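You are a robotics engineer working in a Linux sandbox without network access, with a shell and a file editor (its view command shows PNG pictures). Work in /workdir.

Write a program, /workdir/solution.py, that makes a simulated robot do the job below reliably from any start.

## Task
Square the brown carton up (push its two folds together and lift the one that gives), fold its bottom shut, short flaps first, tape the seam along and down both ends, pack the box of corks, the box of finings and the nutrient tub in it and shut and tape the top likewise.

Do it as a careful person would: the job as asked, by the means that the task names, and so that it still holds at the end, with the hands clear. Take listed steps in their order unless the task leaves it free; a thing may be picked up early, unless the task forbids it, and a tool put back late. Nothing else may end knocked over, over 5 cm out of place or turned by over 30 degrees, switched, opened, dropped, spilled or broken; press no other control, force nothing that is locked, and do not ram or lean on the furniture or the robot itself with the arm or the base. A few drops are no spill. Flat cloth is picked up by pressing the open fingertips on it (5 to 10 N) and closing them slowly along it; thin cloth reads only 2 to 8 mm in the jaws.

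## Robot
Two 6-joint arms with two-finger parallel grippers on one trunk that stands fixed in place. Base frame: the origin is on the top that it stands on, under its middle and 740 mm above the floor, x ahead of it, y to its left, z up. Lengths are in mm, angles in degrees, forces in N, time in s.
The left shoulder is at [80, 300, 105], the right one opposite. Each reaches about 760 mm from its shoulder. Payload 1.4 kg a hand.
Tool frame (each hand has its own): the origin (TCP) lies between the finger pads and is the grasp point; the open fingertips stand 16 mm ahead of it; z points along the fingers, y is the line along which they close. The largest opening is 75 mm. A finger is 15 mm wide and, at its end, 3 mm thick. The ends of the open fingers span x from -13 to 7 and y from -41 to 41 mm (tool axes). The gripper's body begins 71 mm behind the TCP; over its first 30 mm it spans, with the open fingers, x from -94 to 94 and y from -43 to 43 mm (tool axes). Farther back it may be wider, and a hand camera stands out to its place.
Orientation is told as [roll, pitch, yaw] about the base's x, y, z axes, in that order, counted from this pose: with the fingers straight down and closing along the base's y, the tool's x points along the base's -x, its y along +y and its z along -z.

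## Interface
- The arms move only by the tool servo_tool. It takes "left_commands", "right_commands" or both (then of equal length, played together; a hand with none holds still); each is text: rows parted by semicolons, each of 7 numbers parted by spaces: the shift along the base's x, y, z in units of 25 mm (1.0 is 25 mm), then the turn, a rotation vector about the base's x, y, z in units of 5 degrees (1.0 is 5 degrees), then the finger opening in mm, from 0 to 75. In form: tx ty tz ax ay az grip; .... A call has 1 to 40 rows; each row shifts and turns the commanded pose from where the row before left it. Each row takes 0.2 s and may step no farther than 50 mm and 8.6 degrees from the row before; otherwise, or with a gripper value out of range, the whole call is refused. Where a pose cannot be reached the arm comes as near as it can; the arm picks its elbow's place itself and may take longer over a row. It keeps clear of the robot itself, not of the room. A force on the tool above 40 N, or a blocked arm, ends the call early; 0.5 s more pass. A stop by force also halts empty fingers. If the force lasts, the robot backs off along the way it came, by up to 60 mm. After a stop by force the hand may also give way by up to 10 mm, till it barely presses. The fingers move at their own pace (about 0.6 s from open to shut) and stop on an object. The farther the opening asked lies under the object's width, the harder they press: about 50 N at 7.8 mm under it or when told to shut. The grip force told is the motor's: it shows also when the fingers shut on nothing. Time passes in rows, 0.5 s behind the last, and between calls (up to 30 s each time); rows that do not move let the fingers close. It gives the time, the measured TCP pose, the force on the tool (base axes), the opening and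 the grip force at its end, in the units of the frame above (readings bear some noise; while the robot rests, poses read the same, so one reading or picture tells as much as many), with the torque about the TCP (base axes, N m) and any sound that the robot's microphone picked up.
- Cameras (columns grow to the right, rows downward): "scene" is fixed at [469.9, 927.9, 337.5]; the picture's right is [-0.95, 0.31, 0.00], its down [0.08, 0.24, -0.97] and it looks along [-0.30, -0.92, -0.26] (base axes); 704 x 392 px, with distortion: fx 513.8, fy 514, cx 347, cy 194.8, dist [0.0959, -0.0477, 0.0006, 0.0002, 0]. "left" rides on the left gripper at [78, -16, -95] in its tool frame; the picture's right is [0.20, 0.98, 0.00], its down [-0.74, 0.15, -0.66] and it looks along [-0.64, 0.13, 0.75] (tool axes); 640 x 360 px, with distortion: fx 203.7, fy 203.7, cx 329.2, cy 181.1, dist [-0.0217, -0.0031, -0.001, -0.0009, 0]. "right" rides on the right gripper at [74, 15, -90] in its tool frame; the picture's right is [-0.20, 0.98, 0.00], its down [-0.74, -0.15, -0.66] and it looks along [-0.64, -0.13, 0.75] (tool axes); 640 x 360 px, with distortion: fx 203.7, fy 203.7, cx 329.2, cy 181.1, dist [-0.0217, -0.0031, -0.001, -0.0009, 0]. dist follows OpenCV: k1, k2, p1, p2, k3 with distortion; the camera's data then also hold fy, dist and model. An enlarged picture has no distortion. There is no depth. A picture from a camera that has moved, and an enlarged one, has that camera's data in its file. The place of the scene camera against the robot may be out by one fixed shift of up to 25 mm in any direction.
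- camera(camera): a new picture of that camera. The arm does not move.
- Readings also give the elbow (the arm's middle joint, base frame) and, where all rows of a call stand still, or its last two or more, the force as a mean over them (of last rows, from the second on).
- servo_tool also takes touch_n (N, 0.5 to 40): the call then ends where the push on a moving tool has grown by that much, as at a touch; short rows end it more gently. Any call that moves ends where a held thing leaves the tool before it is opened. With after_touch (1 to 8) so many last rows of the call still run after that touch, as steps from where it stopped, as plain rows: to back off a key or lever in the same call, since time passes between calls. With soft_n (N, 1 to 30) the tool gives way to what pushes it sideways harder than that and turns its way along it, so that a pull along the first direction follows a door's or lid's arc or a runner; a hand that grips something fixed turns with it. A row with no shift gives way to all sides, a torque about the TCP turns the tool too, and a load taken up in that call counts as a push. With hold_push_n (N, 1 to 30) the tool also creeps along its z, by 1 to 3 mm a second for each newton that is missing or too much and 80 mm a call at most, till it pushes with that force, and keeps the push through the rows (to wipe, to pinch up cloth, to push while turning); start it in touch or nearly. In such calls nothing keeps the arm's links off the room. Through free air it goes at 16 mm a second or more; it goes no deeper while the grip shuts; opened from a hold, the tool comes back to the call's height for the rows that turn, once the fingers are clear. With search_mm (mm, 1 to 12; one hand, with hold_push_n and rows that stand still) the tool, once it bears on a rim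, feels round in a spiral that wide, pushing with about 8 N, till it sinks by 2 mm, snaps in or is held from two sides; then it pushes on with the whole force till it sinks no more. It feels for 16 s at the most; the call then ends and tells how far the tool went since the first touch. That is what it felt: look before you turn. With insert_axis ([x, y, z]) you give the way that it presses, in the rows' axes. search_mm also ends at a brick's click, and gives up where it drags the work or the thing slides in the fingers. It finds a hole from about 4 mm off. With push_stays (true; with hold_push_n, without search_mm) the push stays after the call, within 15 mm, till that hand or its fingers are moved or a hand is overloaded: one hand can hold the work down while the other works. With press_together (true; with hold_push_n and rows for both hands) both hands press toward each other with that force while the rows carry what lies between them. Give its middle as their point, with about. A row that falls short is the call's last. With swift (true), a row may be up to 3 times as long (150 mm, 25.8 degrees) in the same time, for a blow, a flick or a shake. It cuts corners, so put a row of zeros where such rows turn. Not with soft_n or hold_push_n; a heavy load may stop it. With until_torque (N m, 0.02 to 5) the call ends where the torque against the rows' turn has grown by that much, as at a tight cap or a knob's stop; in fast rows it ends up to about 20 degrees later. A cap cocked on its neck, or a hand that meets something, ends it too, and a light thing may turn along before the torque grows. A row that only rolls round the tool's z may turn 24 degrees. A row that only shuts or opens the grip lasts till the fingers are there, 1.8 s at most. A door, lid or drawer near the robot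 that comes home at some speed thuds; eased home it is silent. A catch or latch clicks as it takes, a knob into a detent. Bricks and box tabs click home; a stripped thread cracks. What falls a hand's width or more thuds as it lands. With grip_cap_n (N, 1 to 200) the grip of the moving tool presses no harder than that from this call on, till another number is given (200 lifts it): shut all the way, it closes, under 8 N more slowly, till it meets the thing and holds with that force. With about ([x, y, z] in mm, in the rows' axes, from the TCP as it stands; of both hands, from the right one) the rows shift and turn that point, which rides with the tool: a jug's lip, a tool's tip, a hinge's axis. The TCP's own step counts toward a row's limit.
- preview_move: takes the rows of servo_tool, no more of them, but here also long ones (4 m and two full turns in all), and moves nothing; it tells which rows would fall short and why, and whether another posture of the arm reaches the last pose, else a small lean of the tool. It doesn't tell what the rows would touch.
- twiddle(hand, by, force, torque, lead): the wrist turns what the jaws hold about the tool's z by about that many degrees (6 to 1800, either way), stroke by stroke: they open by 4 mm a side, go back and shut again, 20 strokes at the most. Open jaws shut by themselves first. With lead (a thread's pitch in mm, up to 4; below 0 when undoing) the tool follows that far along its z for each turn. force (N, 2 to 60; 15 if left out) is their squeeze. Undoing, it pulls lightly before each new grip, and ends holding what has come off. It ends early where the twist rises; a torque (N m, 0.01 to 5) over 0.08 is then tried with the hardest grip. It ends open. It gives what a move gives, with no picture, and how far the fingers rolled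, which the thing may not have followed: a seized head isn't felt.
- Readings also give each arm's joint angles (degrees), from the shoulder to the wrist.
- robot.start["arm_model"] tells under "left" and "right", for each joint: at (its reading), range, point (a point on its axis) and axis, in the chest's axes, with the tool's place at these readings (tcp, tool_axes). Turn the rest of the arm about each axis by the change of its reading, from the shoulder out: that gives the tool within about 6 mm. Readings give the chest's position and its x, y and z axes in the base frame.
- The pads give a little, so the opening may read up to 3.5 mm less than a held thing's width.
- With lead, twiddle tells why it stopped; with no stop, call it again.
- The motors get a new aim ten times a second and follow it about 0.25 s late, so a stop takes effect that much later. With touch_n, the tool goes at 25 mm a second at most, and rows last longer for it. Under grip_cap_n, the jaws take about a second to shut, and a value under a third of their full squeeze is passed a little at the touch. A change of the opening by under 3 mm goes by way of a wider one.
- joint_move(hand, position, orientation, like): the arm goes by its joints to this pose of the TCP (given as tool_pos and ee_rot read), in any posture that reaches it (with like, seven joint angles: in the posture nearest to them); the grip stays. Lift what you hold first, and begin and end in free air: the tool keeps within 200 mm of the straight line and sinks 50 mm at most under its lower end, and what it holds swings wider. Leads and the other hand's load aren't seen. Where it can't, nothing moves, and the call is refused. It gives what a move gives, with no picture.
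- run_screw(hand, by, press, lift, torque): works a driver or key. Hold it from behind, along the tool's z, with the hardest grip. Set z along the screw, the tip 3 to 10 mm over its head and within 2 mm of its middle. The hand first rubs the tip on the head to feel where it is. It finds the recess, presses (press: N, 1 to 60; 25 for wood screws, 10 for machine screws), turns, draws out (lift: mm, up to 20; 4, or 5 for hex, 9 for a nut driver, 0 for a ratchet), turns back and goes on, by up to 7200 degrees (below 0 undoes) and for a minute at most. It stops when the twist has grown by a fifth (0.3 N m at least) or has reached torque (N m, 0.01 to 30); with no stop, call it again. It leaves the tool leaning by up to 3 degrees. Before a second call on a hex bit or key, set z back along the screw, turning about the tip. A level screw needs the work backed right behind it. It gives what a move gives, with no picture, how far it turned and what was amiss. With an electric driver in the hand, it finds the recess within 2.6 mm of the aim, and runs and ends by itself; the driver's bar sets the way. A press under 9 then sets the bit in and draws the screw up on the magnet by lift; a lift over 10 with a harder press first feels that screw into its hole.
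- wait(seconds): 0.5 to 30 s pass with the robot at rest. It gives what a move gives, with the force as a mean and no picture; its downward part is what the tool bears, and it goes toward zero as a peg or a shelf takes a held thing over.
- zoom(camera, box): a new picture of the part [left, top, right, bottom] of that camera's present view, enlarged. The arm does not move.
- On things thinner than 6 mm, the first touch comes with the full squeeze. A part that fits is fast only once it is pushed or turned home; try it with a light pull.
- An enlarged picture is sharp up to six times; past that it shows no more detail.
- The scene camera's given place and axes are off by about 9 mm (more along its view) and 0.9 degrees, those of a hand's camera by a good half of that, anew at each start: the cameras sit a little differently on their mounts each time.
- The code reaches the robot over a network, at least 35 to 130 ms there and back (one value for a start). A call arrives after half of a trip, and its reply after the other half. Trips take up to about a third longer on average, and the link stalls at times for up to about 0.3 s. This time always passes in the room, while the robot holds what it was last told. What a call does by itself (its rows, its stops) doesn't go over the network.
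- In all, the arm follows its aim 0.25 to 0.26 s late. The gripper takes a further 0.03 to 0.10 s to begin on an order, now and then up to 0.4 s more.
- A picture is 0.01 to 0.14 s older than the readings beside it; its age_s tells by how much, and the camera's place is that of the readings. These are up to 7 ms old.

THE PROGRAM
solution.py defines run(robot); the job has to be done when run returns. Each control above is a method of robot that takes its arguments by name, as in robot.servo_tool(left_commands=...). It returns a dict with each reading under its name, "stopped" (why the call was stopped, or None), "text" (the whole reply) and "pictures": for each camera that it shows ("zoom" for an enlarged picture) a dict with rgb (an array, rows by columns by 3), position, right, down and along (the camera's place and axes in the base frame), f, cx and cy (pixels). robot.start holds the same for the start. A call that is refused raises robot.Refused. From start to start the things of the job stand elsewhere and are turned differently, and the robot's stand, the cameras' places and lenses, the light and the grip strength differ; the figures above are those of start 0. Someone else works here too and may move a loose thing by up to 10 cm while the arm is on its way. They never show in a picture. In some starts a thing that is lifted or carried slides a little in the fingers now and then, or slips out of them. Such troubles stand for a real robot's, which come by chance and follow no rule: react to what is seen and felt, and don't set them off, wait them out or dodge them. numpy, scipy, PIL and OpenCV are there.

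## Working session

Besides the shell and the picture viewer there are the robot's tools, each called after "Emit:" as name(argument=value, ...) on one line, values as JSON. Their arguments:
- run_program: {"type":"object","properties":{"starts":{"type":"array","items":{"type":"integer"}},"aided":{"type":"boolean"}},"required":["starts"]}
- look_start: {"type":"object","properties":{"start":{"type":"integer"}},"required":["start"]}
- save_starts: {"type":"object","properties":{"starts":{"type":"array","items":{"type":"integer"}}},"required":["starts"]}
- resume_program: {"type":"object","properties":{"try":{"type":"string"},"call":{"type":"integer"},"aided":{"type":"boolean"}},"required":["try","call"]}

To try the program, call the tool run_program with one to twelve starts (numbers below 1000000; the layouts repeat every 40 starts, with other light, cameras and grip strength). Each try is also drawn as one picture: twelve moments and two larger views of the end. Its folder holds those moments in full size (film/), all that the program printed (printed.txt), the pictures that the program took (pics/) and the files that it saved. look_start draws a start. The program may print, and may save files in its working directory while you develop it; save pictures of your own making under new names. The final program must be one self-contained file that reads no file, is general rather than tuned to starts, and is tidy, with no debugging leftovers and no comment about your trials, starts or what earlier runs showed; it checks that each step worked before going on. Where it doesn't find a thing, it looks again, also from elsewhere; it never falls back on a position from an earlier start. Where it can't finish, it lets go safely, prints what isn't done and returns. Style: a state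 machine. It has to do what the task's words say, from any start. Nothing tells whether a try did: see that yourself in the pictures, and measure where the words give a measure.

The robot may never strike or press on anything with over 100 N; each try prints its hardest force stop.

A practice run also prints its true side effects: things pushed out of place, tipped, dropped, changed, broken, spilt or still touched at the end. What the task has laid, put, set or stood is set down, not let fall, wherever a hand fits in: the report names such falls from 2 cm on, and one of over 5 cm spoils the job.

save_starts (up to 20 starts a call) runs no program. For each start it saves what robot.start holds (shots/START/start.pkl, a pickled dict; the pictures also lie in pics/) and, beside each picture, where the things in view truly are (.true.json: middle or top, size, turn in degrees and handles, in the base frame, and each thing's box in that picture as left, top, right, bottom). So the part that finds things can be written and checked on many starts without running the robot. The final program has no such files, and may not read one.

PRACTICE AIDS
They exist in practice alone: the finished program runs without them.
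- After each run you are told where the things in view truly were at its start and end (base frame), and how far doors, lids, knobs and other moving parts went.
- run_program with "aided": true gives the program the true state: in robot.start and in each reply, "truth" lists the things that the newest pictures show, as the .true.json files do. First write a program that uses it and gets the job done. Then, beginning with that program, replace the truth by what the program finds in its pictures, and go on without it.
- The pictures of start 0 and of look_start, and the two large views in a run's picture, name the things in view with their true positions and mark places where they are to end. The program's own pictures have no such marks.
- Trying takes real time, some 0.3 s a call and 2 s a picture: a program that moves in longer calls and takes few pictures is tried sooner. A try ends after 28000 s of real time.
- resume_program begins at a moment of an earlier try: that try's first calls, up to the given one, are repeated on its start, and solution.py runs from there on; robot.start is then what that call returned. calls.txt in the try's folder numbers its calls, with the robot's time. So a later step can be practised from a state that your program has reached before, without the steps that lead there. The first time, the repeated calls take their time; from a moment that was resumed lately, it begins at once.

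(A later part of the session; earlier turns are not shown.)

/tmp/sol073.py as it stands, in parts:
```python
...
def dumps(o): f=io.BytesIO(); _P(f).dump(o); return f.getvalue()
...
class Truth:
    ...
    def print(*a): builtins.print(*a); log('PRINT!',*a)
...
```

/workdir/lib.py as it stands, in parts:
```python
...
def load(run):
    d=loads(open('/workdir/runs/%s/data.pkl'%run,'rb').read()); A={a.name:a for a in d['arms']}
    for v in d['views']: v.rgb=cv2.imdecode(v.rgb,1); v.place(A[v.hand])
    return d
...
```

View /workdir/pics/s8018.png

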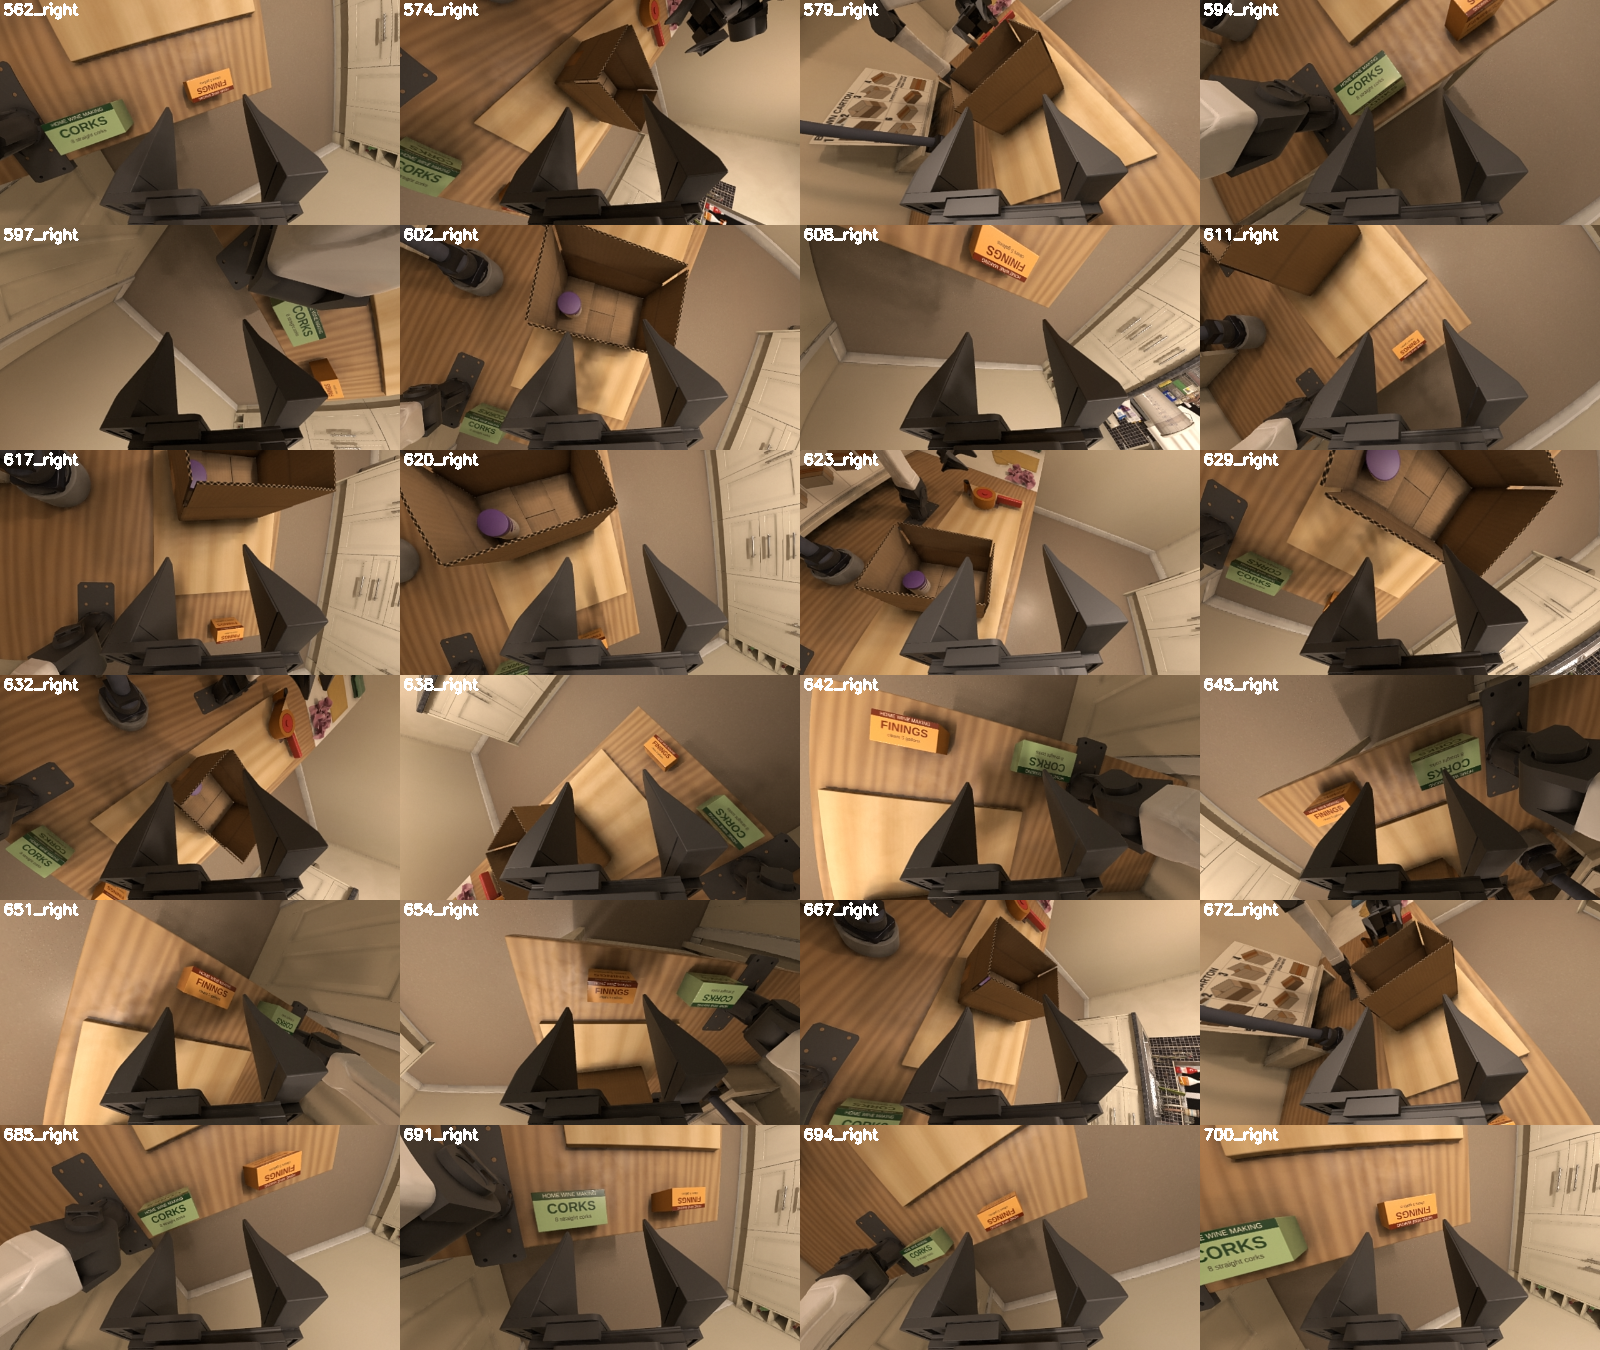

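View /workdir/pics/s8035.png

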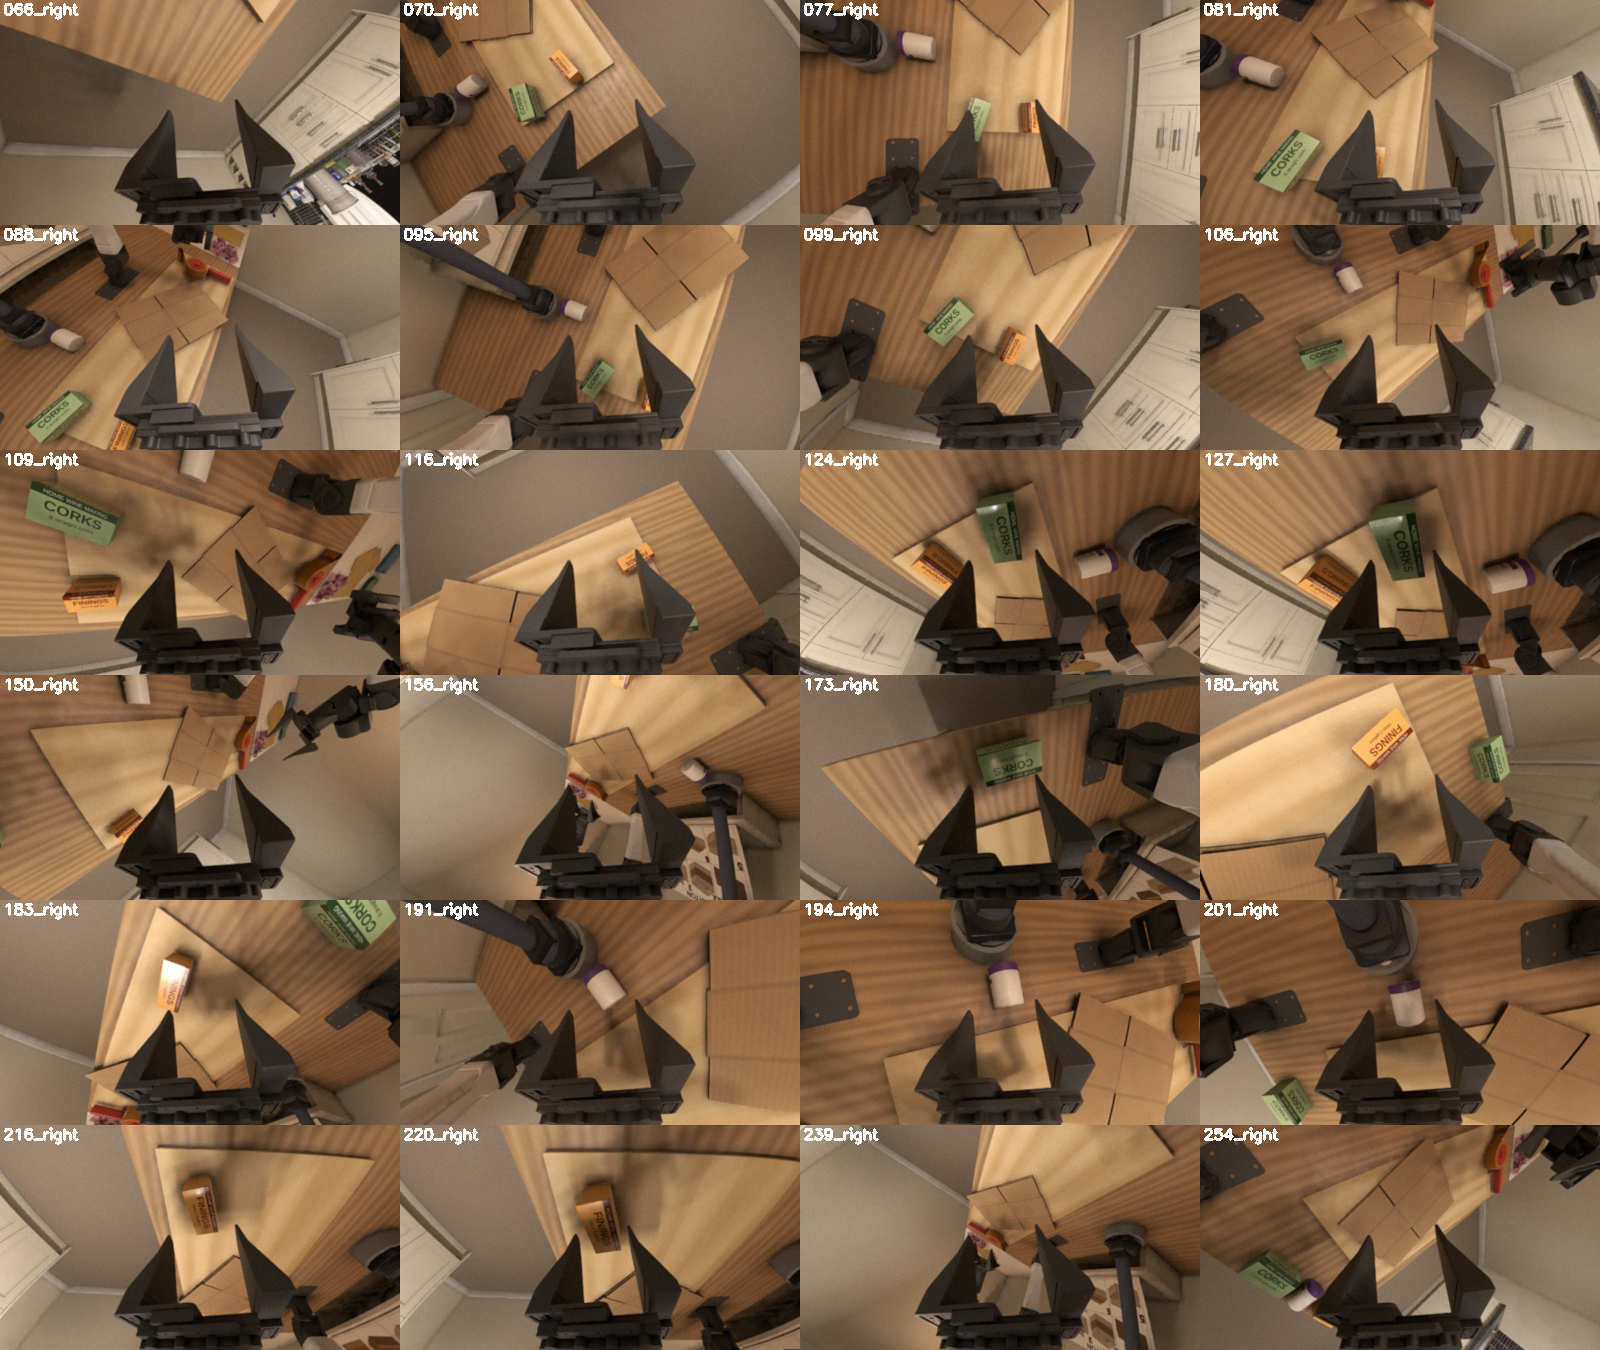

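```bash
cd /workdir; ls runs/084_start8035/pics | sort -n | head -30 | tr '\n' ' '; python3 - <<'E'
import cv2,glob,os,numpy as np
def L(run,a,b,cams):
    fs=sorted(glob.glob(f'runs/{run}/pics/*.png'),key=lambda f:int(os.path.basename(f).split('_')[0]))
    return [f for f in fs if a<=int(os.path.basename(f).split('_')[0])<=b and any(c in f for c in cams)]
fs=L('084_start8035',0,66,['scene','right','left'])[:8]
g=L('084_start8018',430,562,['right']); fs+=g[-4:]
ims=[]
for f in fs:
    im=cv2.resize(cv2.imread(f),(480,270)); cv2.putText(im,f.split('/')[1][-4:]+' '+os.path.basename(f)[:-4],(3,14),0,.5,(255,255,255),2); ims.append(im)
cv2.imwrite('pics/s_first.png',np.vstack([np.hstack(ims[i:i+4]) for i in range(0,12,4)]))
E
ls runs/084_start8035/film | head -3
```

```text
000_left.json 000_left.png 000_right.json 000_right.png 000_scene.json 000_scene.png 004_left.json 004_left.png 007_left.json 007_left.png 011_left.json 011_left.png 015_left.json 015_left.png 018_left.json 018_left.png 022_left.json 022_left.png 025_left.json 025_left.png 029_left.json 029_left.png 033_left.json 033_left.png 036_left.json 036_left.png 040_left.json 040_left.png 044_left.json 044_left.png 00_0s.png
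01_48s.png
02_88s.png
```

View /workdir/pics/s_first.png

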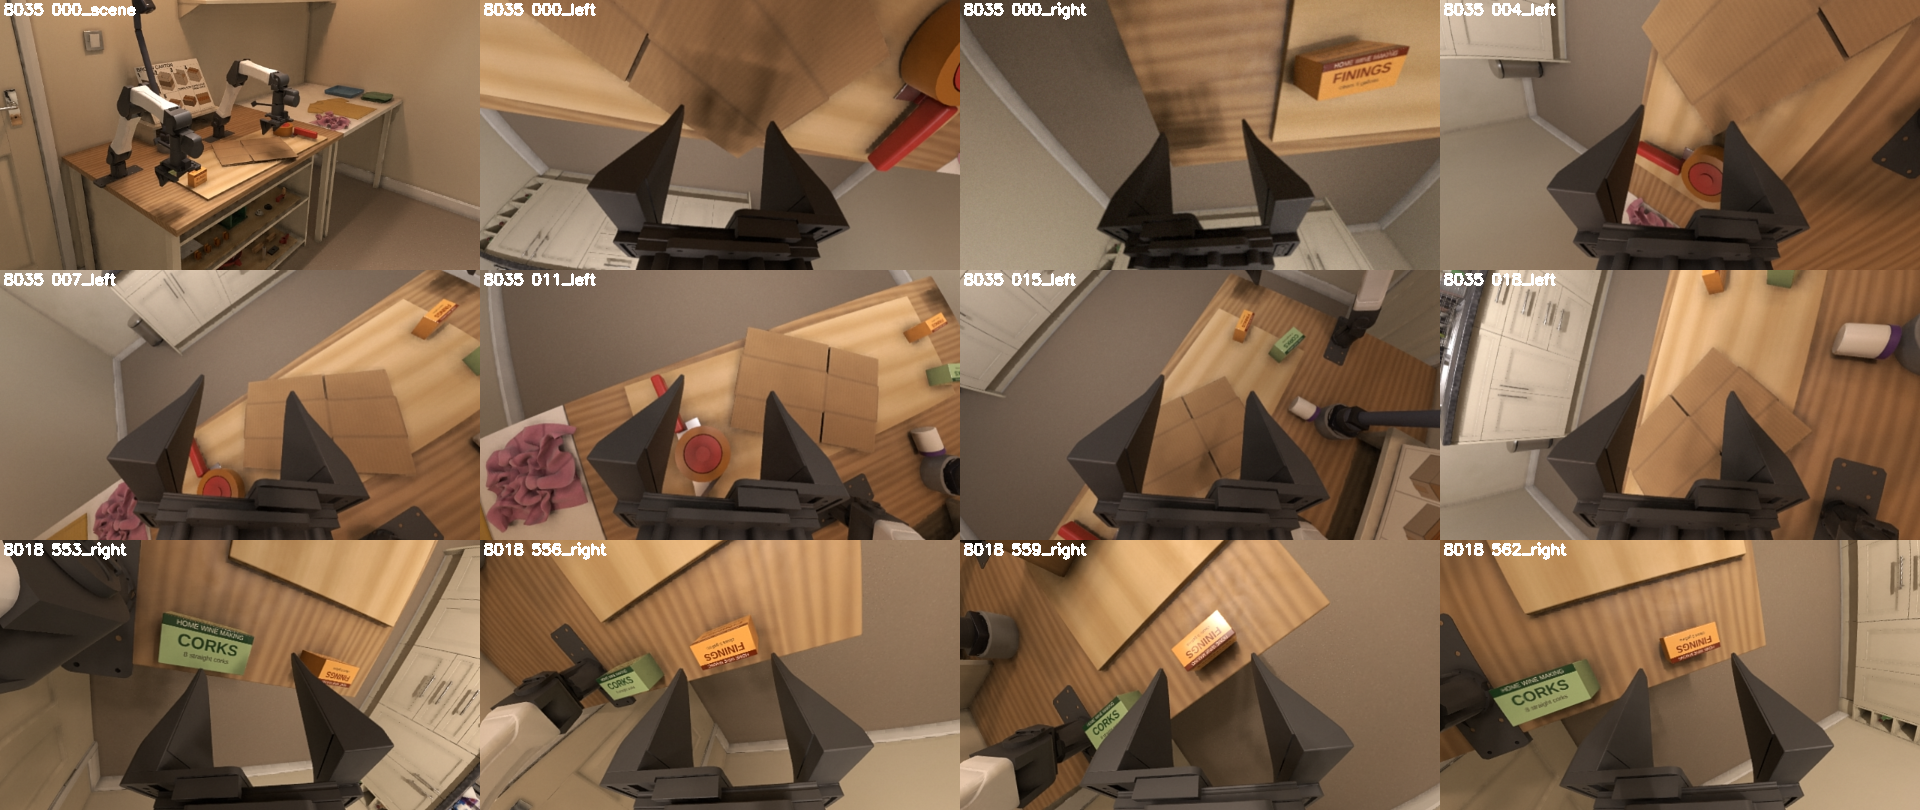

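Emit:
save_starts(starts=[8035])

```text
shots/8035: start.pkl, pics/000_scene.true.json, pics/000_right.true.json, pics/000_left.true.json
```

```bash
cd /workdir; python3 - <<'E'
import json,glob
for f in glob.glob('shots/8035/pics/*.true.json'):
    d=json.load(open(f))
    for t in (d if isinstance(d,list) else d.get('things',d.values())):
        if 'tub' in json.dumps(t): print(f, json.dumps(t)[:400])
E
cmp solution.py runs/084_start8038/solution.py && echo "solution.py = tested file"; python3 -m py_compile solution.py && echo compiles; grep -nE "open\(|pickle|imwrite|truth|np\.load" solution.py
```

```text
solution.py = tested file
compiles
```

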